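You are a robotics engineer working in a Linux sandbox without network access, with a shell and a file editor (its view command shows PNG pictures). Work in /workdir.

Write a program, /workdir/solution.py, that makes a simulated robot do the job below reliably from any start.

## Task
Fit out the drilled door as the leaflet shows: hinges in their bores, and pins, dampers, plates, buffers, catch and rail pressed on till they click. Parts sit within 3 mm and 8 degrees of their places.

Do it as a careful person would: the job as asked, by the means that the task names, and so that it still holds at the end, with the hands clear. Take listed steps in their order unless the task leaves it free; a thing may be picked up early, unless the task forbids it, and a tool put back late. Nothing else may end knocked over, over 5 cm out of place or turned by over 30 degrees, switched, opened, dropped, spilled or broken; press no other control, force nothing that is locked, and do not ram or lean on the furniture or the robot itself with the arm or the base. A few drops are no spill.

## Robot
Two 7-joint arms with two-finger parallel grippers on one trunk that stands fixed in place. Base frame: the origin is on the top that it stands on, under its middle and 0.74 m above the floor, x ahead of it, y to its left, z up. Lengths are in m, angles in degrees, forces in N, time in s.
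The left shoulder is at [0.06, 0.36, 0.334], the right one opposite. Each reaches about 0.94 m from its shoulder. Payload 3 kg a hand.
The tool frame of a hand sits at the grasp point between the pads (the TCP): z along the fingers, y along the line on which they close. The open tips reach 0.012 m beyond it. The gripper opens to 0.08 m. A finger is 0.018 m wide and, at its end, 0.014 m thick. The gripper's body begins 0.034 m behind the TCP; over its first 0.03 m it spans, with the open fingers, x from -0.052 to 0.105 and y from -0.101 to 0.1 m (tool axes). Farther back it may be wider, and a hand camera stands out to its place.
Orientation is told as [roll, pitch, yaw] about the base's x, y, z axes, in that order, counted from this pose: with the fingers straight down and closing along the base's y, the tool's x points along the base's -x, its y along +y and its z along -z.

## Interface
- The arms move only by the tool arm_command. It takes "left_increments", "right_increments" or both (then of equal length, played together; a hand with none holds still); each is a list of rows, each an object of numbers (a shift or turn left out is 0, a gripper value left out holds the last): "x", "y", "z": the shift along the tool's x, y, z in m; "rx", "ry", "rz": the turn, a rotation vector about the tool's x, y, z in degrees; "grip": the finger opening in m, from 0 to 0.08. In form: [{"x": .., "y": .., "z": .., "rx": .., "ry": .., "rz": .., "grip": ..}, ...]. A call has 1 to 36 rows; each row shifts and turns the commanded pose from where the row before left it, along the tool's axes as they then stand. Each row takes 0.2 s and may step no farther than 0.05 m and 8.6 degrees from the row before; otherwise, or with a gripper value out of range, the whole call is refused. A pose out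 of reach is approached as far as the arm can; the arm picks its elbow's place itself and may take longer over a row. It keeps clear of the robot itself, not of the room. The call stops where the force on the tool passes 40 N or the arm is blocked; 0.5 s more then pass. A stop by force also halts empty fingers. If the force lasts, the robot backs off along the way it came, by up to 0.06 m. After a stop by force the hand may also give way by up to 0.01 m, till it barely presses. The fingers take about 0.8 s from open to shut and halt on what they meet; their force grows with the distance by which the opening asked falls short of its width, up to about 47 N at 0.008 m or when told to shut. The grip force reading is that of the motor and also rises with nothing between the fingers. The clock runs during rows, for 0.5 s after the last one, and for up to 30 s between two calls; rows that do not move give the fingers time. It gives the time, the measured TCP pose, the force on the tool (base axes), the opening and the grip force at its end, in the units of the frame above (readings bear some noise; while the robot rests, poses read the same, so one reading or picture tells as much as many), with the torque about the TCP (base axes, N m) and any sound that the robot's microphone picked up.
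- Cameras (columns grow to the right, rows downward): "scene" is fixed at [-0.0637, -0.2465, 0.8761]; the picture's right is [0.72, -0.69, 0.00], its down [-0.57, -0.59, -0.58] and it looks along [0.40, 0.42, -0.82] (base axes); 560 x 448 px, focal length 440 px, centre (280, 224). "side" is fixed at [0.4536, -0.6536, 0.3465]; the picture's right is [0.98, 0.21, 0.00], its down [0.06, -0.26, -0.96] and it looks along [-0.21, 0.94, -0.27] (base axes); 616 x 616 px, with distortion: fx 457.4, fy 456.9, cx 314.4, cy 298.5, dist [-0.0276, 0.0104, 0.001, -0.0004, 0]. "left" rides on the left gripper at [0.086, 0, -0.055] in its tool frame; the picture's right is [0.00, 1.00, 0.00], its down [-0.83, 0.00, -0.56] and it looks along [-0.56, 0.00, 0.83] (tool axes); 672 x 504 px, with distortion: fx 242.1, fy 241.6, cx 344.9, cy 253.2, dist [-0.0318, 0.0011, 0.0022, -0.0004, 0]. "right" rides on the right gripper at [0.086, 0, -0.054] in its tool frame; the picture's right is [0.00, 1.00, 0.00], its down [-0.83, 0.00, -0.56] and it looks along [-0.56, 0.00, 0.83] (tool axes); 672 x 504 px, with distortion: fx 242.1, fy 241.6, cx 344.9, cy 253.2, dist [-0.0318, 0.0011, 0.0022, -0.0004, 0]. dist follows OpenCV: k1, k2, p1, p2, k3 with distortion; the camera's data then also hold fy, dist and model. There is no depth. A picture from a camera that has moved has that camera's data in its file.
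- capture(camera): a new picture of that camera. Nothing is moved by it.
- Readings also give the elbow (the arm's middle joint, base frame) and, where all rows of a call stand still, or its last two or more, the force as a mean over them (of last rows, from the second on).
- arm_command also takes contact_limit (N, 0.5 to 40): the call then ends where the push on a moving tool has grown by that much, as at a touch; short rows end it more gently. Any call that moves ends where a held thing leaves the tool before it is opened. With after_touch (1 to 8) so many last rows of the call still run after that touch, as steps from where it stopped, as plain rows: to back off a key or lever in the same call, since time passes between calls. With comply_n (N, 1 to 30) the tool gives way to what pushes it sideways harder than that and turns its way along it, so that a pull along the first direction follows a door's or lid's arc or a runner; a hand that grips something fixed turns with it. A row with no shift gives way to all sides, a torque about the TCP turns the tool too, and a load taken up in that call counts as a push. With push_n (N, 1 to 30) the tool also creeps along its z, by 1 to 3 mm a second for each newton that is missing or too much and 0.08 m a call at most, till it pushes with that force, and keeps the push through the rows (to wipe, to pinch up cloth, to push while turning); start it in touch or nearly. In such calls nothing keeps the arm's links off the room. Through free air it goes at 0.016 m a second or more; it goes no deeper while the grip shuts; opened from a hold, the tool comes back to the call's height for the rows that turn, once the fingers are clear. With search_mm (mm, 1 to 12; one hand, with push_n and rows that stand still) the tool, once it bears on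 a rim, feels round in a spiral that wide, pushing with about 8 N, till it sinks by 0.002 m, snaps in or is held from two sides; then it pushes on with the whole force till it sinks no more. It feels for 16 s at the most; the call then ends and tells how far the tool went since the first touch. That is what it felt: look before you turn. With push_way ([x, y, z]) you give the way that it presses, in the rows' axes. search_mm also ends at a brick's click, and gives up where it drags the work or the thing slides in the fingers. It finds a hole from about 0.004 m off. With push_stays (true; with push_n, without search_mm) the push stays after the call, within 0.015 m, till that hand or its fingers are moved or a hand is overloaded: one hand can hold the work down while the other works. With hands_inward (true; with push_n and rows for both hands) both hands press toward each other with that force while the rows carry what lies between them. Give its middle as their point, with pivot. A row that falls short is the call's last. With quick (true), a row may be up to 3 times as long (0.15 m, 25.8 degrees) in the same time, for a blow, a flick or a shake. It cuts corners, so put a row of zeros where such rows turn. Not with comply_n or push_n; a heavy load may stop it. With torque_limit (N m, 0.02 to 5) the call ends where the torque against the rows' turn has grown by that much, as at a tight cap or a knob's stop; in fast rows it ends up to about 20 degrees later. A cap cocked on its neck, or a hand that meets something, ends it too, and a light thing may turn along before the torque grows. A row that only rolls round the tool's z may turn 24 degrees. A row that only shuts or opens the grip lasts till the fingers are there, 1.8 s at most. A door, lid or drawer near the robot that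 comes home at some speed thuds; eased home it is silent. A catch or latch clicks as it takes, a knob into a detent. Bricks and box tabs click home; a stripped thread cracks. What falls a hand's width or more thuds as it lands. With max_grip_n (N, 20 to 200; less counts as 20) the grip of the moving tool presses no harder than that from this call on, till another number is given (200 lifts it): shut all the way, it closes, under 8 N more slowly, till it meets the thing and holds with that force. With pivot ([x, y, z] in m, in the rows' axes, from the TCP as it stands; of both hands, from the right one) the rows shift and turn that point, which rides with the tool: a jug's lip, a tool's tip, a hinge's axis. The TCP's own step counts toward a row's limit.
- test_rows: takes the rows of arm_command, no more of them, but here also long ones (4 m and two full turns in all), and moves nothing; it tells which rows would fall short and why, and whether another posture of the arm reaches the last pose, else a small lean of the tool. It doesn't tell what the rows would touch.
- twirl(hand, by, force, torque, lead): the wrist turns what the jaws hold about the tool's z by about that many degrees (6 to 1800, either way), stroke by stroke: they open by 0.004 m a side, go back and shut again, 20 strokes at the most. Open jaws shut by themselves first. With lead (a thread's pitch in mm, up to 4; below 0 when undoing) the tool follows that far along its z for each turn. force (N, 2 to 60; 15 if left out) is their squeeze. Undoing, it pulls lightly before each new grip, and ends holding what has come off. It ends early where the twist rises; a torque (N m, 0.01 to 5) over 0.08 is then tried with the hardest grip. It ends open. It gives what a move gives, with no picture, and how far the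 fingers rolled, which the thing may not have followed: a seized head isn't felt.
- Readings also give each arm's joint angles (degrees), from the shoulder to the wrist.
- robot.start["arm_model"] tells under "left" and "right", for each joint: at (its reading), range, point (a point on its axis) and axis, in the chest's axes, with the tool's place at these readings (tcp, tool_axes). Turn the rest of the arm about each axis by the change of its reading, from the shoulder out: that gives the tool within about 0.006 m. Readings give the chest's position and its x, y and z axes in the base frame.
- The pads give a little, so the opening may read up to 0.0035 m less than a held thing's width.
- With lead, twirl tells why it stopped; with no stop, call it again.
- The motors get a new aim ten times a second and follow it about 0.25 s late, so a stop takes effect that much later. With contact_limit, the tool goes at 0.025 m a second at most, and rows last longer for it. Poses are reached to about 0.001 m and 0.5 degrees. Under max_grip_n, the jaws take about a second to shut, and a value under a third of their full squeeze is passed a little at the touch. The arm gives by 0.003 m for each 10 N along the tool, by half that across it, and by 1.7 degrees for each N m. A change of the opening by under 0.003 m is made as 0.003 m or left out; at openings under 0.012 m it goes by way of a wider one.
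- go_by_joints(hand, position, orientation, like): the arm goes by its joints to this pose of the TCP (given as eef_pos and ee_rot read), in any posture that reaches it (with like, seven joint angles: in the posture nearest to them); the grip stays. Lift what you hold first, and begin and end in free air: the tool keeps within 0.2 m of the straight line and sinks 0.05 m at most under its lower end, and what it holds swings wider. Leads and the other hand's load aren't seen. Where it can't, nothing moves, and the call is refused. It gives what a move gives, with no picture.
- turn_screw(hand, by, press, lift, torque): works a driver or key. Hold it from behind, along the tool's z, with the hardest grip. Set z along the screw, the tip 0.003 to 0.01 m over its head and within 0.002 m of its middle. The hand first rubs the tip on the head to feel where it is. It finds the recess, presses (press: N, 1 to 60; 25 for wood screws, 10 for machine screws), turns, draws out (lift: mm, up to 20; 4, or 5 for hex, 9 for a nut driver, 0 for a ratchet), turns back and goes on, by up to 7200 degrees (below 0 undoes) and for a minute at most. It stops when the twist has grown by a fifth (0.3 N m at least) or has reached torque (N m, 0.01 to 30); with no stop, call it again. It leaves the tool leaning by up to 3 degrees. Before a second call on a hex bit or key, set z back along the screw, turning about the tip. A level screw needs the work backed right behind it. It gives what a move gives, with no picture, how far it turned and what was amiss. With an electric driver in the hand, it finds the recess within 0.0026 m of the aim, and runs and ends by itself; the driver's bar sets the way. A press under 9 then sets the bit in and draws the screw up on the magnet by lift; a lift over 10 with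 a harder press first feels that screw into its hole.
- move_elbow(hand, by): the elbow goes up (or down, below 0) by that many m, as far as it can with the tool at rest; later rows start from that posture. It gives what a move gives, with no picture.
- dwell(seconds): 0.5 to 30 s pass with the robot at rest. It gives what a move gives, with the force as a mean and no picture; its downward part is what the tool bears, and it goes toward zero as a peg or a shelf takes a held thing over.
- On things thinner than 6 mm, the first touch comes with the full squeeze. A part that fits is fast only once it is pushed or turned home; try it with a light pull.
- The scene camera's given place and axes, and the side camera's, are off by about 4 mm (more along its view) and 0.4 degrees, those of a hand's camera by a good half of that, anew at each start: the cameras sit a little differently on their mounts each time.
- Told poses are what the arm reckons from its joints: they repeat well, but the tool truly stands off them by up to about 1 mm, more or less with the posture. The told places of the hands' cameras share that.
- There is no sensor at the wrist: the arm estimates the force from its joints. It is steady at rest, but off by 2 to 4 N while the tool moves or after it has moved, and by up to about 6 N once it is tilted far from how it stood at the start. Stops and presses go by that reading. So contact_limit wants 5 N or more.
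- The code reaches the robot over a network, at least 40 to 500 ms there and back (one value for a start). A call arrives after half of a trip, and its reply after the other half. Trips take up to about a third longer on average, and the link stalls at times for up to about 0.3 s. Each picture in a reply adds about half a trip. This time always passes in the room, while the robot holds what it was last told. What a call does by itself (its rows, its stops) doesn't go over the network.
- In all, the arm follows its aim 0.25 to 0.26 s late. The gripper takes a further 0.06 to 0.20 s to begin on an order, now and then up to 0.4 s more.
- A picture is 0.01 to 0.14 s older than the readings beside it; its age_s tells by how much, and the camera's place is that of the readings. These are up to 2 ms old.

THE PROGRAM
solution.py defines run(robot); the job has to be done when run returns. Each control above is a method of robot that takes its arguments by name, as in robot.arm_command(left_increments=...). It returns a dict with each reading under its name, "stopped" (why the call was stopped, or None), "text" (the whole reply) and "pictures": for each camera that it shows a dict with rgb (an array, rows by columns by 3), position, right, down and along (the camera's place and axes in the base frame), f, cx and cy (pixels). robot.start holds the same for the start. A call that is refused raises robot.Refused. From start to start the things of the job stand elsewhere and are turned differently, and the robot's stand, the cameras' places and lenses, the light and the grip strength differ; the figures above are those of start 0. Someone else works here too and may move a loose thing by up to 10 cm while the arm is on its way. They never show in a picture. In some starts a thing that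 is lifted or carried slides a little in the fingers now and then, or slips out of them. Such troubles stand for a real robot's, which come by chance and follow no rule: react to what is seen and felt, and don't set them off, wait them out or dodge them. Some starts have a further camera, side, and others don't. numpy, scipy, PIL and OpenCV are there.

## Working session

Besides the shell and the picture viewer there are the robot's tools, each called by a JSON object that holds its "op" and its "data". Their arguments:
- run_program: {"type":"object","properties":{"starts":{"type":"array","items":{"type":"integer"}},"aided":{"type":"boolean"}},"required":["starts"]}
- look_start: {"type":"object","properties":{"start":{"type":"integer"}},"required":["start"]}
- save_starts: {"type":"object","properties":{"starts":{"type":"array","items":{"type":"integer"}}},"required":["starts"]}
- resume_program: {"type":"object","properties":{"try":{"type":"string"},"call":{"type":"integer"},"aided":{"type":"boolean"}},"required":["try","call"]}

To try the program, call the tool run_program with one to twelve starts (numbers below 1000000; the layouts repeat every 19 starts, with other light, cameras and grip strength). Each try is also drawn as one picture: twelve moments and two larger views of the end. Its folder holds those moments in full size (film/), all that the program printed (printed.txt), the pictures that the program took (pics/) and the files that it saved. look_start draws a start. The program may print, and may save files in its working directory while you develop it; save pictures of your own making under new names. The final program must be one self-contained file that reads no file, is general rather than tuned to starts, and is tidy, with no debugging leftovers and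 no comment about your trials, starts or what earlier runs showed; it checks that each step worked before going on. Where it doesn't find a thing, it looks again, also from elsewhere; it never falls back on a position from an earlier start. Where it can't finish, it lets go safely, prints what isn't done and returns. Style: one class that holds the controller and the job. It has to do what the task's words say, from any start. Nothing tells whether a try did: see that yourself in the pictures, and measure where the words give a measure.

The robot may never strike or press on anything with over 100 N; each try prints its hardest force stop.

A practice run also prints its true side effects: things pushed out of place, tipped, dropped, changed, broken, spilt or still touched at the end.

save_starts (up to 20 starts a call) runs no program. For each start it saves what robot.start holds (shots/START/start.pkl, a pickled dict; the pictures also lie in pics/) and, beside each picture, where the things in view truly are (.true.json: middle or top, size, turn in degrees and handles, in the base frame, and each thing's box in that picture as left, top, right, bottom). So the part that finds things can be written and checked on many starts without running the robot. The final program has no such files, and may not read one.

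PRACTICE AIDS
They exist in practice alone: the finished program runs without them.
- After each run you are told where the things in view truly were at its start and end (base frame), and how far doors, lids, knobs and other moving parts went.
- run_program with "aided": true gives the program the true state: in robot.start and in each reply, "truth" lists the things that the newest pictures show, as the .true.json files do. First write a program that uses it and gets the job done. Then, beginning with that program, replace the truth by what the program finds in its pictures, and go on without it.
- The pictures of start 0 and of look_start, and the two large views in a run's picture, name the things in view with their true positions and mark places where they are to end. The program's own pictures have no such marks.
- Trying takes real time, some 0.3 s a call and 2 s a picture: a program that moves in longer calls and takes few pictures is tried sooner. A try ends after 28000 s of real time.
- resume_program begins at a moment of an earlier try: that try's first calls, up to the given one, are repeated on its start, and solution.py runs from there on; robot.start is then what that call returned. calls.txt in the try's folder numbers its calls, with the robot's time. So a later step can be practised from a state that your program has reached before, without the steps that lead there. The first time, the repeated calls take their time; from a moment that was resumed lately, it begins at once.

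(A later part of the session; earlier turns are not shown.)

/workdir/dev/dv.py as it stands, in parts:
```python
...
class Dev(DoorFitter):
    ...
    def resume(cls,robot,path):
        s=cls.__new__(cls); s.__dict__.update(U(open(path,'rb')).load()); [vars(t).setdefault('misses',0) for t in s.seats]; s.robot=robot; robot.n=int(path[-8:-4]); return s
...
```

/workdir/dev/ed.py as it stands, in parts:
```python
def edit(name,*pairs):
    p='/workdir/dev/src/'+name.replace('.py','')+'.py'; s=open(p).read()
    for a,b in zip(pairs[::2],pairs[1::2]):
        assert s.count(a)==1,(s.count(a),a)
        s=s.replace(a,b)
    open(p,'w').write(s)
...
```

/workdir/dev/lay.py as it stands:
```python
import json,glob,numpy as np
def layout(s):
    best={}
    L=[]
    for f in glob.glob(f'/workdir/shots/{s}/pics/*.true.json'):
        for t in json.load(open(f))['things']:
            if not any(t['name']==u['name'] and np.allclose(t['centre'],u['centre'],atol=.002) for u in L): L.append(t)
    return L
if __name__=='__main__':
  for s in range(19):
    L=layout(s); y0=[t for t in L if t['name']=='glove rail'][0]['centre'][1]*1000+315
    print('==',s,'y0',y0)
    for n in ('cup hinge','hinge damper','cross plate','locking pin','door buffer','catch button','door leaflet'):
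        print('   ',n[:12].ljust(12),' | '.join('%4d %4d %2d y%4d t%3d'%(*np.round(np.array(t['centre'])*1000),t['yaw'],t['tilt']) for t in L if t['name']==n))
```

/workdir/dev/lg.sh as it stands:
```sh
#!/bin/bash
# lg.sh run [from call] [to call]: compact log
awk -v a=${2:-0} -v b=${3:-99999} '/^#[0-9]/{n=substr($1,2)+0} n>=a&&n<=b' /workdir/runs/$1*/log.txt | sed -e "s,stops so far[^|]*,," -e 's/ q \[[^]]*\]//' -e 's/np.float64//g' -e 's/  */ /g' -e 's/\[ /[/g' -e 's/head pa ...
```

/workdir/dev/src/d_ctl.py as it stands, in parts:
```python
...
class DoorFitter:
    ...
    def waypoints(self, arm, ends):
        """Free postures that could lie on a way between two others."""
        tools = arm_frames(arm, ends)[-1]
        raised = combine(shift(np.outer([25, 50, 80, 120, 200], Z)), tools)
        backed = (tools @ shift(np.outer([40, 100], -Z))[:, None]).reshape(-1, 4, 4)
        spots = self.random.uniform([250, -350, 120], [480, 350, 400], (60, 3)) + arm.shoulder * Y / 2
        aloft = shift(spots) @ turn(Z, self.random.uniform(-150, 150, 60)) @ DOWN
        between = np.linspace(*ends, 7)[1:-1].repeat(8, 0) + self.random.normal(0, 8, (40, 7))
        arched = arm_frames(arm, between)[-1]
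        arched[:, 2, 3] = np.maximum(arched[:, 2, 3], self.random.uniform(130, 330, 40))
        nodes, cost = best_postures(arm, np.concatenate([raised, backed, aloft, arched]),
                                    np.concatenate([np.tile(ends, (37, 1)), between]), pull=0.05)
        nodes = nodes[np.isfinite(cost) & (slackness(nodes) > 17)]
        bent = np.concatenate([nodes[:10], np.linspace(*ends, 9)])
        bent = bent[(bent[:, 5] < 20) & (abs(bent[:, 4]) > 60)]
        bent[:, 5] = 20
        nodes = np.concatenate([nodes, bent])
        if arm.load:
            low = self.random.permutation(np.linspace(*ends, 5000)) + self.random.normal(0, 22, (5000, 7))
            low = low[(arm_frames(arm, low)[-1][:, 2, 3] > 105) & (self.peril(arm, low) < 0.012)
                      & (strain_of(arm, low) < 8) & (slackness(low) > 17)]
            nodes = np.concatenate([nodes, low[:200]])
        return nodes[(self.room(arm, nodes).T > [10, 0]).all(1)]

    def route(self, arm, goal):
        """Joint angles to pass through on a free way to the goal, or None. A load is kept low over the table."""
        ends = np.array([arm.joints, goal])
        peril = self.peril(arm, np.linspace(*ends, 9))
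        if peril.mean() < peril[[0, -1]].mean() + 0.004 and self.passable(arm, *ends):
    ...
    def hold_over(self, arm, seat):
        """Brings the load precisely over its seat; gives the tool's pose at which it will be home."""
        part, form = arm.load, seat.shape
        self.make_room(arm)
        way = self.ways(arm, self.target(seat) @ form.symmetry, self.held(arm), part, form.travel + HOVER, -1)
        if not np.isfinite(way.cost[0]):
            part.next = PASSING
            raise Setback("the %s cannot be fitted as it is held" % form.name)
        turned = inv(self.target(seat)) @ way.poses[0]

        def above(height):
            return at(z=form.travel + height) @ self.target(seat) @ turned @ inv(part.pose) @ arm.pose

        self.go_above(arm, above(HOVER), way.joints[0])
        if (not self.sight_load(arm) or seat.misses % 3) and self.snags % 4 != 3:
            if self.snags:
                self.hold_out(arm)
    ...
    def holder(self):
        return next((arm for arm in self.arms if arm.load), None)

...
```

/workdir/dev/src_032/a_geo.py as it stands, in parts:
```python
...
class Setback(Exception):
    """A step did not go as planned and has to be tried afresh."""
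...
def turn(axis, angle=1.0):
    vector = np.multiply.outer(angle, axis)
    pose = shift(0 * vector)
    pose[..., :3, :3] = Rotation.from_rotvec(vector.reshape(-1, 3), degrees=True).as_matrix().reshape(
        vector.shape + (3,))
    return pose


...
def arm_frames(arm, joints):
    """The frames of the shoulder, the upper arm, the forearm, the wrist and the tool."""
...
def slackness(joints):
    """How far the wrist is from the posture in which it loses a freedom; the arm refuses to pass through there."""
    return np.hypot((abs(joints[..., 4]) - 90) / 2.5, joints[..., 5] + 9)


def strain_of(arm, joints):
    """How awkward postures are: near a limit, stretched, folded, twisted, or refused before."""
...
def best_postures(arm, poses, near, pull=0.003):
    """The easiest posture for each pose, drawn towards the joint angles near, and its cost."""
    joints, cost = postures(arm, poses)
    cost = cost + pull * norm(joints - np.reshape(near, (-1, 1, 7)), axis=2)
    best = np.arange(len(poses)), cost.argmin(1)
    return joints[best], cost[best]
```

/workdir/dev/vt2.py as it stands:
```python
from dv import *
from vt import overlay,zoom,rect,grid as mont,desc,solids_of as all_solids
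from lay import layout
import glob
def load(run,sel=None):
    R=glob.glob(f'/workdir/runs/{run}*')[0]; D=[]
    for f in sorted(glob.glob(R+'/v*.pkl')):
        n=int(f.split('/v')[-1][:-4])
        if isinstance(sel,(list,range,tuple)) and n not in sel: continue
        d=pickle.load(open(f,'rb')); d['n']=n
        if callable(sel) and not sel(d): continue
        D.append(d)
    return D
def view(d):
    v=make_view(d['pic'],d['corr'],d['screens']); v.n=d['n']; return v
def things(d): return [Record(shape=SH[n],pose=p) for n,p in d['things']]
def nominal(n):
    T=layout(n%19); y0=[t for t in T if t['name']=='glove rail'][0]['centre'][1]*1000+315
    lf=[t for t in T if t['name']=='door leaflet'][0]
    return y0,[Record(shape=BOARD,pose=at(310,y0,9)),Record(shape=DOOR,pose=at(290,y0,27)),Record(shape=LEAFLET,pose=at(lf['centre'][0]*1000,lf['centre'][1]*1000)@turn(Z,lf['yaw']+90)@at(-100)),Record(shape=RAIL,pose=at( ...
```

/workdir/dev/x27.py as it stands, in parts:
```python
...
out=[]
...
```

```bash
cd /workdir/dev; W=200 ./lg.sh 032_start92 753 820 | grep -v -E "CHECKPOINT|SETBACK the hands|cannot be fitted|view " | cut -c1-200 | head -70
```

```text
#753 t1342 R [0.3 0.3 17.8] x2 -> [281.3 39.7 86. ] [-0.3 0. 15.1] F [1.9 0. 2.8] gap 11.5 
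 refit buffer [0. -0.3 -0. ] [0. 0. -0.] 17.97 98.66
 SETBACK the buffer has been moved
#755 t1343 R [-0. -0.2 -29. ] x2 -> [280.8 39.2 114.8] [-0.3 0. 15.1] F [0. 1. 2.] gap 11.5 
#756 t1345 R [0 0 0] x1 [80.0] -> [280.9 39.3 115.2] [-0.3 0.1 15.1] F [0. 1.5 3. ] gap 79.9 
#757 t1346 R J err [0.3 0.3 0.4] dq 0 -> [346.2 73.8 121.8] [10.5 4.2 0.2] F [0.2 -0.6 1.5] gap 79.9 
#759 t1348 R J err [-0.7 0.3 0.4] dq 7 -> [277. 35.5 107.3] [0.4 -18. 65.7] F [0.9 1.4 1.4] gap 79.9 
#761 t1350 R J err [-0.5 -0.4 -0.1] dq 8 -> [332. 148. 199.3] [-0.5 -35.2 72. ] F [0.9 1.2 1.3] gap 79.9 
#762 t1352 R J err [0.3 -0.1 -0.3] dq 1 -> [358.6 43. 112.2] [5. -24.5 85.9] F [0.9 0.8 2.3] gap 79.9 
 inspect buffer buffer 30.08 1.0 [281.7 40.2 31.4]
 TRUTH buffer [284. 43. 34.] yaw -51.0 tilt 57 mine-true [-2.3 -2.8 -2.6] my tilt 0 yaw -90
 plans buffer [('l', 'F', 7.6), ('l', 'M', 18.3), ('r', 'F', 5.1), ('r', 'M', 18.1)]
#764 t1358 R [0 0 0] x1 [20.8] -> [358.6 43.2 112.3] [4.9 -24.4 85.8] F [1. 0.7 2.4] gap 20.4 
#765 t1359 R J err [0.1 -0.1 -0. ] dq 1 -> [284.7 29.2 105.9] [-0.3 -15.3 105.2] F [1.3 -0.7 1.3] gap 20.4 
#766 t1360 R [6.7 0.2 25.3] x2 -> [284.3 29.2 79.6] [0.4 -14.8 105. ] F [0.3 -0.1 2.2] gap 20.4 
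 refit buffer [-0.2 0.2 -0.1] [-0. -0. -0.] 31.81 91.45
#768 t1362 R [-0.4 -0.3 21. ] x2 -> [283.2 35.4 59.6] [-0.2 -14.8 104.7] F [0.1 0.9 1.2] gap 20.4 
#769 t1363 R [0.6 0.4 0. ] x1 -> [282.7 34. 59.6] [-0.2 -14.8 105.2] F [-0.8 -0.1 1.4] gap 20.4 
#770 t1364 R [-0.6 -0.5 0.4] x1 -> [282.6 35.1 59.9] [0.3 -15.3 105.1] F [-0.8 -0.7 2.1] gap 20.4 
#771 t1366 R [0.6 -0.3 14.4] x8 {cl: 6} -> [282.7 38.1 45.4] [0.1 -15. 105.1] F [-0.3 1.5 2.9] gap 20.4 
 reached [0.4 -0.6 0.4] [-0.1 -0. -0.1]
#772 t1367 R [0 0 0] x1 [0.0] -> [282.4 38. 45.3] [0.1 -15. 105.1] F [0.3 2. 2.6] gap 14.4 
#773 t1369 R [-7.8 0.1 -29. ] x6 -> [282.2 37.8 75.1] [0.1 -14.9 105.1] F [1. -1. 0.5] gap 14.4 
#774 t1370 R [-10.5 0.1 -39.4] x3 -> [282.2 37.4 115.2] [0.1 -14.9 105.1] F [-1.1 1.9 2.2] gap 14.4 
#775 t1372 R J err [-0.6 -0.1 0.2] dq 1 -> [252.7 147.4 120.9] [2.2 -16.9 103.6] F [1.9 -0.1 1.4] gap 14.4 
#776 t1374 R J err [0.1 0.4 -0.5] dq 1 -> [202.5 244.6 114.1] [0. -15.2 104.8] F [-0.3 0.2 1.3] gap 14.4 
 load buffer 1 [0.8 25.2 0. ] [0. 0. 0.] -18 [-1. 5.3 0.9] [16.7 4.3 -0.1]
#778 t1375 L [0 0 0] x1 [80.0] -> [335.3 635.5 381. ] [0. -0.1 45. ] F [0.3 -0.2 0. ] gap 79.5 
#779 t1377 L J err [-0.4 -0.4 -0.2] dq 0 -> [322.5 349.5 200.3] [-18.7 35.9 4.4] F [1.9 -0.4 2.4] gap 79.5 
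#781 t1380 L J err [0.4 0. 0.8] dq 1 -> [395.1 359.6 281.8] [-20.6 15.8 -0.3] F [2.1 -0.1 0.2] gap 79.5 
#782 t1381 L J err [-0.1 -0.5 0.4] dq 2 -> [274.3 382.1 228.6] [-19.7 44.4 -8.8] F [-0.2 -0.4 2. ] gap 79.5 
 load buffer 2 [6.4 8.2 -7.1] [-0.1 0.5 9.5] -12 [-1.7 4.1 9.9] [11. 3.3 0.1]
#784 t1382 L J err [-0.2 0.1 0. ] dq 0 -> [301.9 391.2 255.2] [-19.6 44.4 -8.8] F [-1.5 -1.1 1. ] gap 79.5 
#785 t1385 L J err [0.4 -0.4 0.1] dq 0 -> [335.8 634.8 381.5] [0. 0. 44.9] F [1.3 -0.8 0. ] gap 79.5 
 SETBACK the buffer has slid in the fingers
 load buffer 1 [-5.7 20.1 -12.2] [1. -3.7 -8.8] -24 [0. -0.6 -5.8] [23. 6.1 -0. ]
 load buffer 1 [-6.5 18.9 -11.5] [1. -3.7 -8.8] -24 [0.1 -0.6 -5.8] [23. 6.1 -0. ]
 load buffer 1 [-5.5 22. -11.2] [1. -3.7 -8.8] -24 [-0.1 -0.6 -5.8] [22.9 6. -0.1]
 load buffer 1 [-5.8 19.8 -13.3] [1. -3.7 -8.8] -24 [-0. -0.6 -5.8] [23.1 6.1 -0.1]
 load buffer 1 [-6.5 19.3 -13.1] [1. -3.7 -8.8] -24 [0.1 -0.6 -5.8] [23. 6.1 -0.1]
 load buffer 1 [-7.2 19.7 -11.7] [1. -3.7 -8.8] -24 [0.1 -0.6 -5.8] [23.2 6.1 -0. ]
 load buffer 1 [-5.7 20.8 -13.2] [1. -3.7 -8.8] -24 [0. -0.6 -5.8] [23.3 6.2 -0.1]
 load buffer 1 [-5.3 19.7 -10.8] [0.6 -2.3 -8.4] -12 [0.3 -0.9 -7.8] [11.1 2.9 -0. ]
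 load buffer 1 [-6.3 21.5 -12.1] [1. -3.7 -8.8] -24 [0. -0.6 -5.8] [23.3 6.2 -0.1]
 load buffer 1 [-7. 21.2 -11.6] [1. -3.7 -8.8] -24 [-0. -0.6 -5.8] [23. 6.1 -0.1]
 load buffer 1 [-5.7 20.9 -12.4] [1. -3.7 -8.8] -24 [0. -0.5 -5.8] [23. 6.1 -0. ]
 load buffer 1 [-7. 20.9 -11.7] [1. -3.7 -8.8] -24 [0. -0.5 -5.8] [23.1 6.1 -0. ]
 load buffer 1 [-7.1 19.4 -13.4] [1. -3.7 -8.8] -24 [0. -0.6 -5.8] [22.9 6. -0.1]
 load buffer 1 [-6. 20.4 -13.7] [1. -3.7 -8.8] -24 [-0. -0.5 -5.8] [23.2 6.1 -0.1]
 load buffer 1 [-6.9 20.6 -10.6] [1. -3.7 -8.8] -24 [0. -0.6 -5.8] [23.1 6.1 -0.1]
 load buffer 1 [-6.7 19. -12.7] [1. -3.7 -8.8] -24 [0. -0.5 -5.8] [23.1 6.1 -0. ]
 load buffer 1 [-6. 20.5 -12. ] [1. -3.7 -8.8] -24 [-0. -0.6 -5.8] [23.1 6.2 -0.1]
 load buffer 1 [-6.6 20.8 -10.8] [1. -3.7 -8.8] -24 [0. -0.6 -5.8] [23.1 6.1 -0.1]
 load buffer 1 [-6.4 21.4 -13.3] [1. -3.7 -8.8] -24 [-0. -0.5 -5.9] [23.1 6.1 -0.1]
 load buffer 1 [-6.2 20.6 -11.7] [1. -3.7 -8.8] -24 [-0. -0.5 -5.8] [23.2 6.2 -0. ]
#806 t1408 R J err [-0.3 -0. 0.2] dq 2 -> [238.3 94.7 106. ] [-0.4 -3.8 -135.2] F [1.4 1.4 1.5] gap 14.4 
#807 t1409 R [3.4 0.6 48.3] x4 -> [238.8 95.1 57.5] [-0.2 -3.3 -134.8] F [0.2 -0.4 2.7] gap 14.4 
#808 t1412 R [0.8 0.2 19.9] x20 {cl: 5} -> [238.7 94.9 46.8] [-0.2 -3.3 -134.8] F [1.7 -0.2 2.2] gap 14.4 | row 13 (right hand): TOUCH
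#809 t1413 R [-0. -0. -0.6] x1 -> [238.7 94.8 47.7] [-0.2 -3.3 -134.8] F [1.9 -0.4 1.8] gap 14.4 
#810 t1415 R [0 0 0] x1 [21.9] -> [238.7 94.7 47.7] [-0.7 -3.1 -134.8] F [0.2 1.1 2.1] gap 22.2 
#811 t1416 R [0. 0. -35.] x3 -> [239.9 95.2 82. ] [-0.7 -3.1 -134.8] F [0.7 1.3 2.1] gap 22.2 
#812 t1417 R [-1.2 -0.3 -22.7] x2 -> [239.7 96.3 105.2] [-0.6 -3.1 -134.8] F [1.7 1.9 1.6] gap 22.2 
#813 t1420 R J err [-0.1 -0.5 0.1] dq 6 -> [434.9 -155. 219.4] [10.7 6.8 105.1] F [0.9 0.4 1.1] gap 22.2 
#814 t1422 R J err [-0.3 -0.8 0.6] dq 1 -> [471.8 -422.8 304.1] [1.1 6.8 29.1] F [0.3 0.1 0.7] gap 22.2 
#815 t1424 R J err [-0.3 -0.3 0.4] dq 0 -> [335.1 -635.9 381.8] [0.1 0. -45. ] F [1.4 0.5 2. ] gap 22.2 
```

```bash
cd /workdir/dev; W=200 ./lg.sh 032_start93 975 1060 | grep -v -E "CHECKPOINT|SETBACK the hands|cannot be fitted|view " | cut -c1-180 | head -90
```

```text
#975 t1730 R J err [-0.3 -0.6 -0. ] dq 1 -> [320.6 -282.6 110.4] [3.1 -11.5 -59.6] F [-0.6 0.6 0. ] gap 80.1 
#977 t1732 R J err [-0.7 -0.3 0. ] dq 2 -> [320.2 -283. 160.5] [3.1 -11.7 -59.8] F [0.2 1. -0.3] gap 80.1 
#978 t1734 R J err [0.1 -0.2 0. ] dq 19 -> [411.8 -162.3 134.2] [36.6 -5.4 -20.6] F [-0.9 -0.2 -0.4] gap 80.1 
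#979 t1736 R J err [0.2 -0.5 -0. ] dq 1 -> [429.8 -163.2 220.1] [29. -33.5 37.2] F [-1.5 1.3 -0.6] gap 80.1 
#980 t1738 R J err [-0.4 -0.1 0.2] dq 1 -> [386.5 -204.5 245.9] [-0.2 -38.7 107. ] F [-1.4 0.8 -0.5] gap 80.1 
#981 t1740 R J err [0. -0.3 -0. ] dq 1 -> [338.5 -280.8 203.5] [-11.9 -26.3 164.5] F [-0.2 -0.3 -1.3] gap 80.1 
#982 t1742 R J err [-0.4 -0.4 0.2] dq 2 -> [318. -354.8 117.8] [-7.4 -18.5 -146.8] F [0.1 1.8 0. ] gap 80.1 
 inspect buffer buffer 54.0 -0.02 [296.9 -317. 8. ]
 TRUTH buffer [297. -318. 7.] yaw 31.0 tilt 90 mine-true [-0.1 1. 1. ] my tilt 90 yaw -238
 plans buffer [('r', 'M', 28.2), ('r', 'P', 19.5), ('r', 'P', 18.8)]
#984 t1747 R [0 0 0] x1 [11.2] -> [317.9 -354.8 117.7] [-7.4 -18.5 -147. ] F [0.4 1.9 0.3] gap 11.2 
#985 t1749 R J err [-0.1 -0.3 0.8] dq 1 -> [359.5 -299.4 213.4] [-4.2 -26. 150.1] F [0.4 -0.9 -1.7] gap 11.2 
#986 t1751 R J err [0.3 -0.5 0.3] dq 1 -> [411.6 -222. 312.3] [15.8 -36.5 82.6] F [-0.6 -0.5 -1.4] gap 11.2 
#987 t1753 R J err [-0.1 -0.7 -0.1] dq 1 -> [465.7 -184.3 300.3] [48.4 -17.6 0.4] F [-2.1 1.1 -2.4] gap 11.2 
#988 t1755 R J err [0.1 -0.6 0.3] dq 1 -> [448.8 -246.8 197.7] [34.8 19.6 -73.2] F [-0.7 1.1 -1. ] gap 11.2 
#989 t1757 R J err [-0.3 -0.4 -0. ] dq 5 -> [281.3 -312.3 104.5] [5. 7.5 -160.4] F [0.6 1.4 0.5] gap 11.2 
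#990 t1760 R [-20.8 10.5 53.6] x4 -> [279.1 -320.8 76.4] [2.3 11.4 -155.2] F [-1.2 1.8 0. ] gap 11.2 right hand out of reach, approached as far as the arm can: row 3 (row 3: the ar
 refit buffer [0. 0.1 -0. ] [0. -0. 0.4] 55.61 96.15
#992 t1761 R [-11.1 4.7 46.9] x4 -> [279.2 -320.6 76.6] [2.3 11.4 -155.2] F [-0.9 1.9 0.2] gap 11.2 right hand out of reach, approached as far as the arm can: row 1 (row 1: the arm
#993 t1762 R [-11.3 4.8 47.1] x4 -> [279.2 -320.6 76.6] [2.3 11.4 -155.2] F [-0.7 2. 0.1] gap 11.2 right hand out of reach, approached as far as the arm can: row 1 (row 1: the arm 
#994 t1763 R [-11.3 4.8 47.1] x4 -> [279.1 -320.6 76.6] [2.3 11.4 -155.2] F [-0.9 1.9 0. ] gap 11.2 right hand out of reach, approached as far as the arm can: row 1 (row 1: the arm
 SETBACK the hand does not get where it should
#995 t1765 R [7.6 1.5 -37.6] x3 -> [279.1 -320.2 114.8] [2.3 11.1 -155.1] F [-0.4 0.9 -0.3] gap 11.2 
#996 t1766 R [0 0 0] x1 [80.0] -> [279. -320.3 114.5] [2.3 11.1 -155.1] F [-0.1 0.9 -0.3] gap 79.4 
#997 t1768 R J err [0.1 0.1 -0.1] dq 3 -> [391.3 -195.6 189.2] [-19.8 51. -162.2] F [-1.3 1.5 -0.5] gap 79.4 
#998 t1770 R J err [-0.3 -0.2 -0.1] dq 4 -> [414.3 -176.7 142.5] [-10.1 44.7 -129.4] F [-2.1 1.2 -0.6] gap 79.4 
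#999 t1772 R J err [0.1 -0.7 -0.1] dq 4 -> [436.6 -182.8 120. ] [-3.4 28. -99.9] F [-0.6 -0.7 -0.8] gap 79.4 
#1000 t1774 R J err [-0.3 -0.3 0. ] dq 1 -> [476. -202.9 170.7] [-0.2 -0.1 -77.2] F [-0.3 0.6 -0.2] gap 79.4 
#1001 t1776 R J err [0.2 0.2 -0.2] dq 1 -> [349.4 -312.7 121.1] [-19.7 -18.1 -85. ] F [-0.7 1.1 -0.6] gap 79.4 
#1003 t1779 R J err [-0.3 -0.2 0.2] dq 1 -> [415.9 -267.1 174.3] [-18.9 -6.7 -77.5] F [1. 1.5 0.3] gap 79.4 
#1004 t1781 R J err [-0.2 -0.2 0.3] dq 3 -> [389.8 -142.6 211.3] [-4. 6.1 31.8] F [-0.4 1.5 -0.2] gap 79.4 
#1005 t1783 R J err [-0.2 -0.3 0.1] dq 3 -> [364.3 -241.7 108.3] [1.7 12.7 15.8] F [-0.2 0.2 -0.9] gap 79.4 
#1007 t1785 R J err [-0.2 -0.4 0.1] dq 18 -> [439.7 -298.1 123.8] [-21.3 1.6 27.6] F [-0.6 2.4 -0.1] gap 79.4 
#1008 t1787 R J err [-0.3 0.3 -0.2] dq 32 -> [492.8 -339.8 145.5] [-40. -6.4 46.9] F [-0.4 3.9 -0.7] gap 79.4 
#1009 t1790 R J err [-0.8 0.2 0.1] dq 1 -> [514.7 -395.5 165. ] [-49.8 -5. 69.1] F [-1. 3.1 0.3] gap 79.4 
#1010 t1792 R J err [-0.6 0.3 -0.1] dq 1 -> [343.9 -313.4 135.4] [-1. -10.4 71.7] F [-0.4 0.5 0.3] gap 79.4 
#1011 t1793 R J err [-0.4 -0.1 -0. ] dq 1 -> [344.1 -313.8 110.5] [-0.9 -10.5 71.7] F [-1.4 1.2 -0.2] gap 79.4 
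 inspect buffer buffer 56.13 0.0 [296.8 -317.5 7.8]
 TRUTH buffer [297. -318. 7.] yaw 31.0 tilt 90 mine-true [-0.2 0.5 0.8] my tilt 90 yaw -174
 plans buffer [('l', 'M', 23.4), ('r', 'M', 22.8)]
#1013 t1799 R [0 0 0] x1 [22.7] -> [344.1 -313.8 110.6] [-0.9 -10.5 71.7] F [-1.2 1.1 0. ] gap 22.4 
#1014 t1801 R J err [-0.9 0.2 -0.2] dq 1 -> [317.3 -317.2 104.3] [-0.3 -1.7 59.6] F [-0.7 1.9 0. ] gap 22.4 
#1015 t1802 R [11.2 16.3 53. ] x4 -> [299.3 -318. 50.3] [-0.6 -1.6 59.9] F [0. 1.4 0.4] gap 22.4 
 refit buffer [-0.3 0.2 0.1] [-0. 0.1 0.3] 60.69 98.82
#1017 t1804 R [-0.3 1.3 20.3] x2 -> [298.9 -317. 30.1] [-0.6 -1.7 59.7] F [-0.4 1.5 0.5] gap 22.4 
#1018 t1806 R [-0.2 0.2 14.1] x8 {cl: 6} -> [299. -316.2 16.1] [-0.5 -1.8 59.8] F [-1.2 1.4 0.6] gap 22.4 
 reached [-0.1 0.2 -0.1] [0. -0.2 0.1]
#1019 t1807 R [0 0 0] x1 [0.0] -> [299. -316.1 16.2] [-0.5 -1.8 59.8] F [-1.1 1.4 0.9] gap 14.3 
#1020 t1809 R [-0.9 -0.3 -30. ] x7 -> [298.5 -316.2 46. ] [-0.4 -1.7 59.8] F [-0.2 0.9 -0.4] gap 14.3 
#1021 t1810 R [-11.1 -16.9 -52. ] x3 -> [300.8 -316.2 51.6] [-0.5 -1.8 59.7] F [-0.2 0.9 -1.3] gap 14.3 right hand out of reach, approached as far as the arm can: row 1 (row 1: joi
#1022 t1813 R [-29.2 -30.9 -59.5] x4 -> [301.6 -315.8 52.4] [-0.5 -1.8 59.8] F [-1.2 1.1 -0.9] gap 14.3 right hand out of reach, approached as far as the arm can: row 1 (row 1: joi
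#1023 t1815 R [-4.2 6.5 -64.3] x6 -> [301.6 -315.8 52.3] [-0.1 -1.5 59.7] F [-0.1 1.4 -0.8] gap 14.3 right hand out of reach, approached as far as the arm can: row 1 (row 1: joint 
 SETBACK no free way for the right arm
#1024 t1817 R [16.6 -21.9 -52.2] x7 -> [302.1 -316.8 52.5] [-0.4 -1. 59.8] F [-0.4 0.7 0.5] gap 14.3 right hand out of reach, approached as far as the arm can: row 1 (row 1: joint 
#1025 t1820 R [-49.4 -16.2 -61.4] x5 -> [302. -316.7 52.5] [-0.4 -1.1 59.8] F [-0.5 0.6 0.2] gap 14.3 right hand out of reach, approached as far as the arm can: row 1 (row 1: joint
#1026 t1822 R [-52.9 5.5 -62.9] x5 -> [302. -316.7 52.5] [-0.4 -1.1 59.8] F [-0.7 0.6 0.2] gap 14.3 right hand out of reach, approached as far as the arm can: row 1 (row 1: joint 4
 SETBACK no free way for the right arm
#1027 t1824 R [-66.6 -12. -66.9] x5 -> [302. -316.7 52.5] [-0.4 -1.1 59.8] F [-0.6 0.7 0.4] gap 14.3 right hand out of reach, approached as far as the arm can: row 1 (row 1: joint 
#- go_by_joints REFUSED it found no way there; nothing moved {'hand': 'right', 'position': [0.331, -0.336, 0.108], 'orientation': [-13.026, -3.557, 96.508], 'like': [-63.897, -3.63
#1028 t1826 R [-18.2 -15.1 -60.5] x4 -> [302. -316.7 52.5] [-0.4 -1.1 59.8] F [-0.6 0.9 0.2] gap 14.3 right hand out of reach, approached as far as the arm can: row 1 (row 1: joint
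#1029 t1829 R [-3.6 7.3 -56.6] x6 -> [302. -316.7 52.5] [-0.4 -1.1 59.8] F [-0.5 0.8 0.1] gap 14.3 right hand out of reach, approached as far as the arm can: row 1 (row 1: joint 4 
 SETBACK no free way for the right arm
#1030 t1831 R [-54. -5.6 -62.7] x5 -> [302. -316.7 52.5] [-0.4 -1.1 59.8] F [-0.7 0.8 0.3] gap 14.3 right hand out of reach, approached as far as the arm can: row 1 (row 1: joint 4
#- go_by_joints REFUSED it found no way there; nothing moved {'hand': 'right', 'position': [0.333, -0.336, 0.117], 'orientation': [-9.273, 11.471, 165.656], 'like': [-57.893, -4.57
#1031 t1833 R [7.9 -54.6 -63.2] x5 -> [302. -316.7 52.5] [-0.4 -1.1 59.8] F [-0.7 0.7 0.3] gap 14.3 right hand out of reach, approached as far as the arm can: row 1 (row 1: joint 4
#1032 t1836 R [-35.5 -29.3 -60. ] x4 -> [302. -316.7 52.5] [-0.4 -1.1 59.8] F [-0.5 0.7 0.3] gap 14.3 right hand out of reach, approached as far as the arm can: row 1 (row 1: joint
 SETBACK no free way for the right arm
 load buffer 1 [48.4 44.4 6.2] [0. 0. 0.] 6 [0.2 -0.2 0.8] [-1.6 1. 0.2]
 load buffer 1 [49.8 45.8 4.9] [0. 0. 0.] 0 [-0.1 -0.2 0.3] [-0.7 0.5 0.1]
 load buffer 1 [47.7 43.7 3.3] [0. 0. 0.] 0 [-0.1 -0.2 0.2] [-0.2 0.2 0.2]
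 load buffer 1 [49.1 45.1 6.1] [0. 0. 0.] 0 [-0. -0.1 0.1] [-0.2 0.1 0.2]
 load buffer 1 [48.5 44.5 6.7] [0. 0. 0.] 0 [-0.1 -0.1 0.1] [-0. 0.1 0.1]
 load buffer 1 [49.4 45.4 4.3] [0. 0. 0.] 0 [-0.1 -0.1 0.1] [-0. 0. 0.2]
 load buffer 1 [48.9 44.9 3.6] [0. 0. 0.] 0 [-0. -0.1 0.1] [-0.1 0. 0.1]
 load buffer 1 [48.3 44.3 4.4] [0. 0. 0.] 0 [-0.1 -0.1 0.1] [0.2 -0.1 0.2]
 load buffer 1 [48.4 44.4 4.3] [0. 0. 0.] 0 [-0.1 -0.1 0.1] [-0.1 0.1 0.2]
 load buffer 1 [48.7 44.7 3.9] [0. 0. 0.] 0 [-0.1 -0.1 0.1] [0.1 -0. 0.2]
 load buffer 1 [48.6 44.6 2.7] [0. 0. 0.] 0 [-0.1 -0.2 0. ] [0.1 -0. 0.2]
 load buffer 1 [48.9 44.9 3.5] [0. 0. 0.] 0 [-0. -0.1 0. ] [0. -0. 0.2]
 load buffer 1 [49. 45. 0.9] [0. 0. 0.] 0 [-0.1 -0.1 0.1] [0. 0. 0.1]
 load buffer 1 [50.4 46.4 -0.1] [0. 0. 0.] 0 [0. -0.1 0.1] [-0.2 0.1 0.2]
 load buffer 1 [52.2 48.2 3.2] [0. 0. 0.] 0 [-0. -0.1 0.1] [-0.3 0.2 0.1]
 load buffer 1 [50.4 46.4 4.4] [0. 0. 0.] 0 [-0.1 -0.1 0.1] [0. 0. 0.1]
 load buffer 1 [50.6 46.6 0.7] [0. 0. 0.] 0 [-0.1 -0. 0.1] [-0.1 0.1 0. ]
 load buffer 1 [49.8 45.8 3.4] [0. 0. 0.] 0 [0. -0.1 0. ] [0.1 -0. 0.1]
 load buffer 1 [50.3 46.3 2.9] [0. 0. 0.] 0 [-0.1 -0.1 0.1] [0. -0. 0.1]
#1052 t1857 R [21.3 -22.4 -54.9] x7 -> [302. -316.7 52.5] [-0.4 -1.1 59.8] F [-0.5 0.7 0.4] gap 14.3 right hand out of reach, approached as far as the arm can: row 1 (row 1: joint 
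#1053 t1859 R [-24.1 -17.6 -59.5] x4 -> [302. -316.7 52.5] [-0.4 -1.1 59.8] F [-0.6 0.5 0.3] gap 14.3 right hand out of reach, approached as far as the arm can: row 1 (row 1: joint
#1054 t1861 R [5.6 32.1 -62.3] x8 -> [302. -316.7 52.5] [-0.4 -1.1 59.8] F [-0.7 0.7 0.3] gap 14.3 right hand out of reach, approached as far as the arm can: row 1 (row 1: joint 4 
#1055 t1864 R [-35.3 -9.8 -61.8] x4 -> [302. -316.7 52.5] [-0.4 -1.1 59.8] F [-0.8 0.8 0.6] gap 14.3 right hand out of reach, approached as far as the arm can: row 1 (row 1: joint 
```

```bash
cd /workdir/runs/032_start93; grep -E "^#(989|990|992|995|1011|1014|1015|1018|1020|1021|1022|1027|1052) " log.txt | sed -e 's/stops so far[^|]*//' -e 's/  */ /g' | cut -c1-520; python3 - <<'E'
import pickle
d=pickle.load(open('/workdir/shots/0/start.pkl','rb'))
print(d['arm_model']['right']['range'])
E
tail -30 log.txt | sed -e 's/stops so far[^|]*//' -e 's/  */ /g' | cut -c1-170 | tail -14
```

```text
#989 t1757 w2475 R J err [-0.3 -0.4 -0. ] dq 5 -> [ 281.3 -312.3 104.5] [ 5. 7.5 -160.4] F [0.6 1.4 0.5] gap 11.2 q [31, -2, -3, 163, 152, -13, 36] 
#990 t1760 w2476 R [-20.8 10.5 53.6] x4 -> [ 279.1 -320.8 76.4] [ 2.3 11.4 -155.2] F [-1.2 1.8 0. ] gap 11.2 q [-50, -6, 83, 172, 131, 3, 59] right hand out of reach, approached as far as the arm can: row 3 (row 3: the arm would meet the robot's body; short by 0.015 m and 4.0 degrees) | 
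#992 t1761 w2478 R [-11.1 4.7 46.9] x4 -> [ 279.2 -320.6 76.6] [ 2.3 11.4 -155.2] F [-0.9 1.9 0.2] gap 11.2 q [-50, -6, 83, 171, 131, 2, 58] right hand out of reach, approached as far as the arm can: row 1 (row 1: the arm would meet the robot's body; short by 0.012 m and 2.0 degrees) | 
#995 t1765 w2481 R [ 7.6 1.5 -37.6] x3 -> [ 279.1 -320.2 114.8] [ 2.3 11.1 -155.1] F [-0.4 0.9 -0.3] gap 11.2 q [68, -14, -36, 173, 122, -14, 63] 
#1011 t1793 w2504 R J err [-0.4 -0.1 -0. ] dq 1 -> [ 344.1 -313.8 110.5] [ -0.9 -10.5 71.7] F [-1.4 1.2 -0.2] gap 79.4 q [32, 9, -42, 153, -136, -24, 59] 
#1014 t1801 w2516 R J err [-0.9 0.2 -0.2] dq 1 -> [ 317.3 -317.2 104.3] [-0.3 -1.7 59.6] F [-0.7 1.9 0. ] gap 22.4 q [68, 15, -70, 154, -140, -25, 82] 
#1015 t1802 w2517 R [11.2 16.3 53. ] x4 -> [ 299.3 -318. 50.3] [-0.6 -1.6 59.9] F [0. 1.4 0.4] gap 22.4 q [33, 15, -40, 162, -116, -12, 50] 
#1018 t1806 w2520 R [-0.2 0.2 14.1] x8 {'contact_limit': 6} -> [ 299. -316.2 16.1] [-0.5 -1.8 59.8] F [-1.2 1.4 0.6] gap 22.4 q [-13, 20, 4, 159, -124, 0, 55] 
#1020 t1809 w2523 R [ -0.9 -0.3 -30. ] x7 -> [ 298.5 -316.2 46. ] [-0.4 -1.7 59.8] F [-0.2 0.9 -0.4] gap 14.3 q [16, 10, -27, 171, -85, -6, 15] 
#1021 t1810 w2524 R [-11.1 -16.9 -52. ] x3 -> [ 300.8 -316.2 51.6] [-0.5 -1.8 59.7] F [-0.2 0.9 -1.3] gap 14.3 q [0, 6, -11, 174, -74, -3, 4] right hand out of reach, approached as far as the arm can: row 1 (row 1: joint 4 at its end (1 is at the shoulder); short by 0.013 m and 0.0 degrees) | 
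#1022 t1813 w2528 R [-29.2 -30.9 -59.5] x4 -> [ 301.6 -315.8 52.4] [-0.5 -1.8 59.8] F [-1.2 1.1 -0.9] gap 14.3 q [-8, 6, -4, 174, -73, -2, 3] right hand out of reach, approached as far as the arm can: row 1 (row 1: joint 4 at its end (1 is at the shoulder); short by 0.017 m and 4.0 degrees) | 
#1027 t1824 w2546 R [-66.6 -12. -66.9] x5 -> [ 302. -316.7 52.5] [-0.4 -1.1 59.8] F [-0.6 0.7 0.4] gap 14.3 q [-27, 6, 15, 174, -74, 1, 3] right hand out of reach, approached as far as the arm can: row 1 (row 1: joint 4 at its end (1 is at the shoulder); short by 0.019 m and 5.0 degrees) | 
#1052 t1857 w2612 R [ 21.3 -22.4 -54.9] x7 -> [ 302. -316.7 52.5] [-0.4 -1.1 59.8] F [-0.5 0.7 0.4] gap 14.3 q [-27, 6, 15, 174, -74, 1, 3] right hand out of reach, approached as far as the arm can: row 1 (row 1: joint 4 at its end (1 is at the shoulder); short by 0.009 m and 5.0 degrees) | 
[[-164.0, 164.0], [-99.0, 99.0], [-164.0, 164.0], [6.0, 174.0], [-164.0, 164.0], [-33.0, 179.0], [-209.0, 119.0]]
#1064 t1883 w2650 R [-41.4 -26.9 -61. ] x4 -> [ 303. -316.8 51.8] [-0.1 -0.7 59.7] F [-0.4 1.7 -0.4] gap 21.3 q [-25, 6, 15, 174, -69, 1, -1] right hand out of reach, app
#1065 t1884 w2651 R [ 21.3 21.4 -55.8] x7 -> [ 303.2 -316.7 51.7] [-0.1 -0.7 59.8] F [-0.2 2. 0.6] gap 21.3 q [-25, 6, 15, 174, -69, 1, -1] right hand out of reach, appro
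#1066 t1886 w2653 R [-61.1 -5.9 -55.9] x5 -> [ 303.2 -316.7 51.7] [-0.1 -0.7 59.8] F [-0.1 2. 0.4] gap 21.3 q [-25, 6, 15, 174, -69, 1, -1] right hand out of reach, appro
#1067 t1887 w2654 R [-40.8 11.5 -63. ] x5 -> [ 303.3 -316.7 51.7] [-0.1 -0.7 59.8] F [0. 1.9 0.3] gap 21.3 q [-25, 6, 15, 174, -69, 1, -1] right hand out of reach, approa
#1068 t1888 w2655 R [-15.8 -50.3 -60.4] x5 -> [ 303.3 -316.7 51.7] [-0.1 -0.7 59.8] F [-0.1 1.9 0.3] gap 21.3 q [-25, 6, 15, 174, -69, 1, -1] right hand out of reach, app
#1069 t1889 w2656 R [ 22.2 -50.3 -60.6] x5 -> [ 303.2 -316.7 51.7] [-0.1 -0.7 59.8] F [-0.1 2.2 0.4] gap 21.3 q [-25, 6, 15, 174, -69, 1, -1] right hand out of reach, app
#1070 t1891 w2657 R [-10. -11. -59.5] x5 -> [ 303.2 -316.7 51.7] [-0.1 -0.7 59.8] F [-0.2 1.9 0.3] gap 21.3 q [-25, 6, 15, 174, -69, 1, -1] right hand out of reach, appro
#1071 t1892 w2659 R [-75.9 -12.6 -59.4] x5 -> [ 303.2 -316.7 51.7] [-0.1 -0.7 59.8] F [-0.2 2.1 0.5] gap 21.3 q [-25, 6, 15, 174, -69, 1, -1] right hand out of reach, app
#1072 t1893 w2660 R [-16.7 -25.8 -72.1] x6 -> [ 303.2 -316.7 51.7] [-0.1 -0.7 59.8] F [-0.2 2. 0.4] gap 21.3 q [-25, 6, 15, 174, -69, 1, -1] right hand out of reach, appr
#1073 t1895 w2662 R J err [0.5 0.2 0.5] dq 1 -> [ 325.1 -320.4 117.2] [-14. -4.8 103. ] F [-0.1 1.2 -0.1] gap 21.3 q [-46, -4, 29, 168, -115, -14, -3] 
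#1074 t1897 w2663 R J err [ 0.4 -0. 0.2] dq 2 -> [ 250.6 -413.2 152.7] [ -0.3 0. 142.7] F [-0.4 0.7 0.1] gap 21.3 q [-72, -15, 46, 162, -157, -30, -9] 
#1075 t1899 w2664 R J err [ 0.6 -0.3 0.4] dq 2 -> [ 452.8 -547.2 248.6] [-37.3 25.8 71.3] F [ 0.4 3.2 -0.6] gap 21.3 q [-63, -20, 31, 156, -102, 3, -9] 
#1076 t1902 w2666 R J err [-0.2 0.5 0.1] dq 0 -> [ 399.9 -692.7 365.7] [-46. 1.9 2.1] F [1.9 3.8 0.5] gap 21.3 q [-55, -25, 17, 148, -51, 36, -4] 
#1077 t1904 w2667 R J err [0.5 0.1 0.7] dq 0 -> [ 336.2 -635.2 382.1] [ 0. 0.1 -45.1] F [-0.3 2.1 0.1] gap 21.3 q [-47, -30, 2, 141, 1, 69, -1] 
```

```bash
cd /workdir/dev; cat x27.py | head -40; ls ../runs/032_start93/ck10* | head; cat ed.py; python3 - <<'E'
import re,glob
import collections
for f in sorted(glob.glob('/workdir/runs/03[0-2]_*/log.txt')):
    n=0; out=[]
    for l in open(f):
        if 'out of reach' in l:
            q=re.search(r' q (\[[^]]*\])',l); why=re.search(r'\(row \d+: ([^;]*); short by ([\d.]+)',l)
            if why and float(why.group(2))>0.004: out.append((l.split()[0],eval(q.group(1))[3:6],why.group(1)[:22]))
    if out: print(f[14:25],len(out),out[:3])
E
```

```text
from vt2 import *
import re,os,sys,time
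class Rb: n=0; truth=None; log=lambda s,*a:None
num=lambda s:np.array([float(x) for x in s.replace(',',' ').split()])
out=[]
for f in sorted(sum([glob.glob('/workdir/runs/%s*/log.txt'%r) for r in sys.argv[1:]],[])):
    R=os.path.dirname(f); cks=sorted(glob.glob(R+'/ck*')); calls=[]
    for l in open(f):
        m=re.match(r'#(\d+) t(\d+) w\d+ ([LR]) (.*)gap (\S+) q \[([^\]]*)\]',l)
        if m: calls.append((int(m.group(1)),m.group(3),'J err' in l,num(m.group(6)),float(m.group(5))))
        elif 'REFUSED' in l: calls.append(None)
    for ck in cks:
        c=Dev.resume(Rb(),ck); arm=c.holder()
        if not arm: continue
        h=arm.name[0].upper(); n=int(ck[-8:-4]); seq=[]; q=arm.joints
        i=next((i for i,k in enumerate(calls) if k and k[0]>n),None)
        for k in calls[i:] if i else ():
            if k is None: continue
            if k[1]!=h:
                if seq: break
                o=c.other(arm); o.joints=k[3]; o.pose=arm_frames(o,k[3])[-1]
            elif k[2]: seq.append(k[3])
            elif seq: break
            else: q=k[3]
        if not seq or k is None or k[4]<1.5: continue
        rel=inv(arm.pose)@arm.load.pose; arm.joints=q; arm.pose=arm_frames(arm,q)[-1]; arm.load.pose=arm.pose@rel; arm.balks=0
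        def score(r):
            r=np.array([q,*r]); tr=np.linspace(r[:-1],r[1:],9); d=abs(np.diff(r,axis=0)).max(1)/30+1
            return (c.peril(arm,tr).mean(0)*d).sum(),d.sum(),arm_frames(arm,tr)[-1][...,2,3].max()
        t=time.time(); r=c.route(arm,seq[-1]); t=time.time()-t
        out.append((os.path.basename(R),n,score(seq),r and score(r),t,c.peril(arm,np.array([q,seq[-1]]))))
ok=[o for o in out if o[3]]
print(len(out),len(ok),'old',np.mean([o[2] for o in ok],0)*[1000,1,1],'new',np.mean([o[3] for o in ok],0)*[1000,1,1],'cpu',np.percentile([o[4] for o in out],[50,90,100]))
for o in sorted(ok,key=lambda o:-max(o[2][0],o[3][0]))[:14]: print(o[0],o[1],np.array(o[2])*[1000,1,1],np.array(o[3])*[1000,1,1],round(o[4],1),o[5]*1000)
../runs/032_start93/ck1020.pkl
../runs/032_start93/ck1023.pkl
../runs/032_start93/ck1026.pkl
../runs/032_start93/ck1029.pkl
../runs/032_start93/ck1032.pkl
../runs/032_start93/ck1033.pkl
../runs/032_start93/ck1034.pkl
../runs/032_start93/ck1035.pkl
../runs/032_start93/ck1036.pkl
../runs/032_start93/ck1037.pkl
def edit(name,*pairs):
    p='/workdir/dev/src/'+name.replace('.py','')+'.py'; s=open(p).read()
    for a,b in zip(pairs[::2],pairs[1::2]):
        assert s.count(a)==1,(s.count(a),a)
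        s=s.replace(a,b)
    open(p,'w').write(s)
def func(name,fname,text,indent=4):
    """replace (or delete, with text='') a whole def"""
    import re
    p='/workdir/dev/src/'+name.replace('.py','')+'.py'; s=open(p).read(); pad=' '*indent
    m=re.search(r'^%sdef %s\(.*?(?=^\n+(?: {0,%d}\S)|\Z)'%(pad,fname,indent),s,re.S|re.M); assert m,fname
    s=s[:m.start()]+text.lstrip('\n')+s[m.end():]
    open(p,'w').write(s)
030_start58 1 [('#316', [161, -79, 41], 'the arm would meet the')]
030_start63 1 [('#635', [154, -163, -33], 'joint 5, 6 at its end ')]
030_start70 2 [('#120', [147, 164, -33], 'joint 5, 6 at its end '), ('#121', [147, 164, -33], 'joint 5, 6 at its end ')]
030_start71 1 [('#661', [153, -165, -33], 'joint 5, 6 at its end ')]
030_start73 6 [('#606', [131, -164, -33], 'joint 5, 6 at its end '), ('#638', [174, 84, 84], 'joint 4 at its end (1 '), ('#641', [174, 90, 87], 'joint 4 at its end (1 ')]
031_start87 1 [('#492', [154, 160, -33], 'joint 6 at its end (1 ')]
031_start88 1 [('#734', [140, -164, -33], 'joint 5, 6 at its end ')]
032_start93 34 [('#990', [172, 131, 3], 'the arm would meet the'), ('#992', [171, 131, 2], 'the arm would meet the'), ('#993', [171, 131, 2], 'the arm would meet the')]
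032_start96 2 [('#105', [161, -84, 60], 'the arm would meet the'), ('#107', [161, -84, 60], 'the arm would meet the')]
```

```bash
cd /workdir/dev; python3 - <<'E'
from ed import *
edit('d_ctl', """            nodes = np.concatenate([nodes, low[:200]])
""", """            nodes = np.concatenate([nodes, low[:200]])
        if arm.balks:
            near = ends[0] + self.random.normal(0, 16, (5000, 7))
            near = near[np.isfinite(strain_of(arm, near)) & (slackness(near) > 17)]
            moved = (arm_frames(arm, near)[-1] - tools[0])[:, :3, 3]
            nodes = np.concatenate([nodes, near[np.argsort(2 * norm(moved[:, :2], axis=1) - moved[:, 2])[:50]]])
""",
"""            part.next = PASSING
            raise Setback("the %s cannot be fitted as it is held" % form.name)
""", """            part.next = PASSING if self.snags < 4 else MOVING
            raise Setback("the %s cannot be fitted as it is held" % form.name)
""")
E
cat > x28.py <<'E'
from vt2 import *
import time
class Rb: n=0; truth=None; log=lambda s,*a:None
for ck in ('1023','1026','1029','1032'):
  for balks in (1,2,3):
    c=Dev.resume(Rb(),'/workdir/runs/032_start93/ck%s.pkl'%ck); arm=c.holder(); arm.balks=balks
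    goal,_=best_postures(arm,(at(300,60,130)@turn(Z,60)@DOWN)[None],arm.joints)
    t=time.time(); r=c.route(arm,goal[0])
    print(ck,balks,arm.joints.round(),round(time.time()-t,1),r and [(q.round().astype(int).tolist(),arm_frames(arm,q)[-1][:3,3].round().tolist()) for q in r[:1]],r and len(r))
E
python3 x28.py
```

```text
1023 1 [-22.   6.  12. 174. -72.  -0.   1.] 1.1 None None
1023 2 [-22.   6.  12. 174. -72.  -0.   1.] 1.1 None None
1023 3 [-22.   6.  12. 174. -72.  -0.   1.] 1.1 None None
1026 1 [-27.   6.  15. 174. -74.   1.   3.] 1.1 None None
1026 2 [-27.   6.  15. 174. -74.   1.   3.] 1.2 [([77, 16, -88, 156, -145, -28, 5], [306.0, -358.0, 124.0])] 3
1026 3 [-27.   6.  15. 174. -74.   1.   3.] 1.2 [([77, 16, -88, 156, -145, -28, 5], [306.0, -358.0, 124.0])] 3
1029 1 [-27.   6.  15. 174. -74.   1.   3.] 1.3 None None
1029 2 [-27.   6.  15. 174. -74.   1.   3.] 1.3 [([-14, -30, 1, 170, -124, -25, -15], [333.0, -284.0, 229.0])] 3
1029 3 [-27.   6.  15. 174. -74.   1.   3.] 1.2 [([-14, -30, 1, 170, -124, -25, -15], [333.0, -284.0, 229.0])] 3
1032 1 [-27.   6.  15. 174. -74.   1.   3.] 1.3 None None
1032 2 [-27.   6.  15. 174. -74.   1.   3.] 1.4 None None
1032 3 [-27.   6.  15. 174. -74.   1.   3.] 1.3 None None
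```

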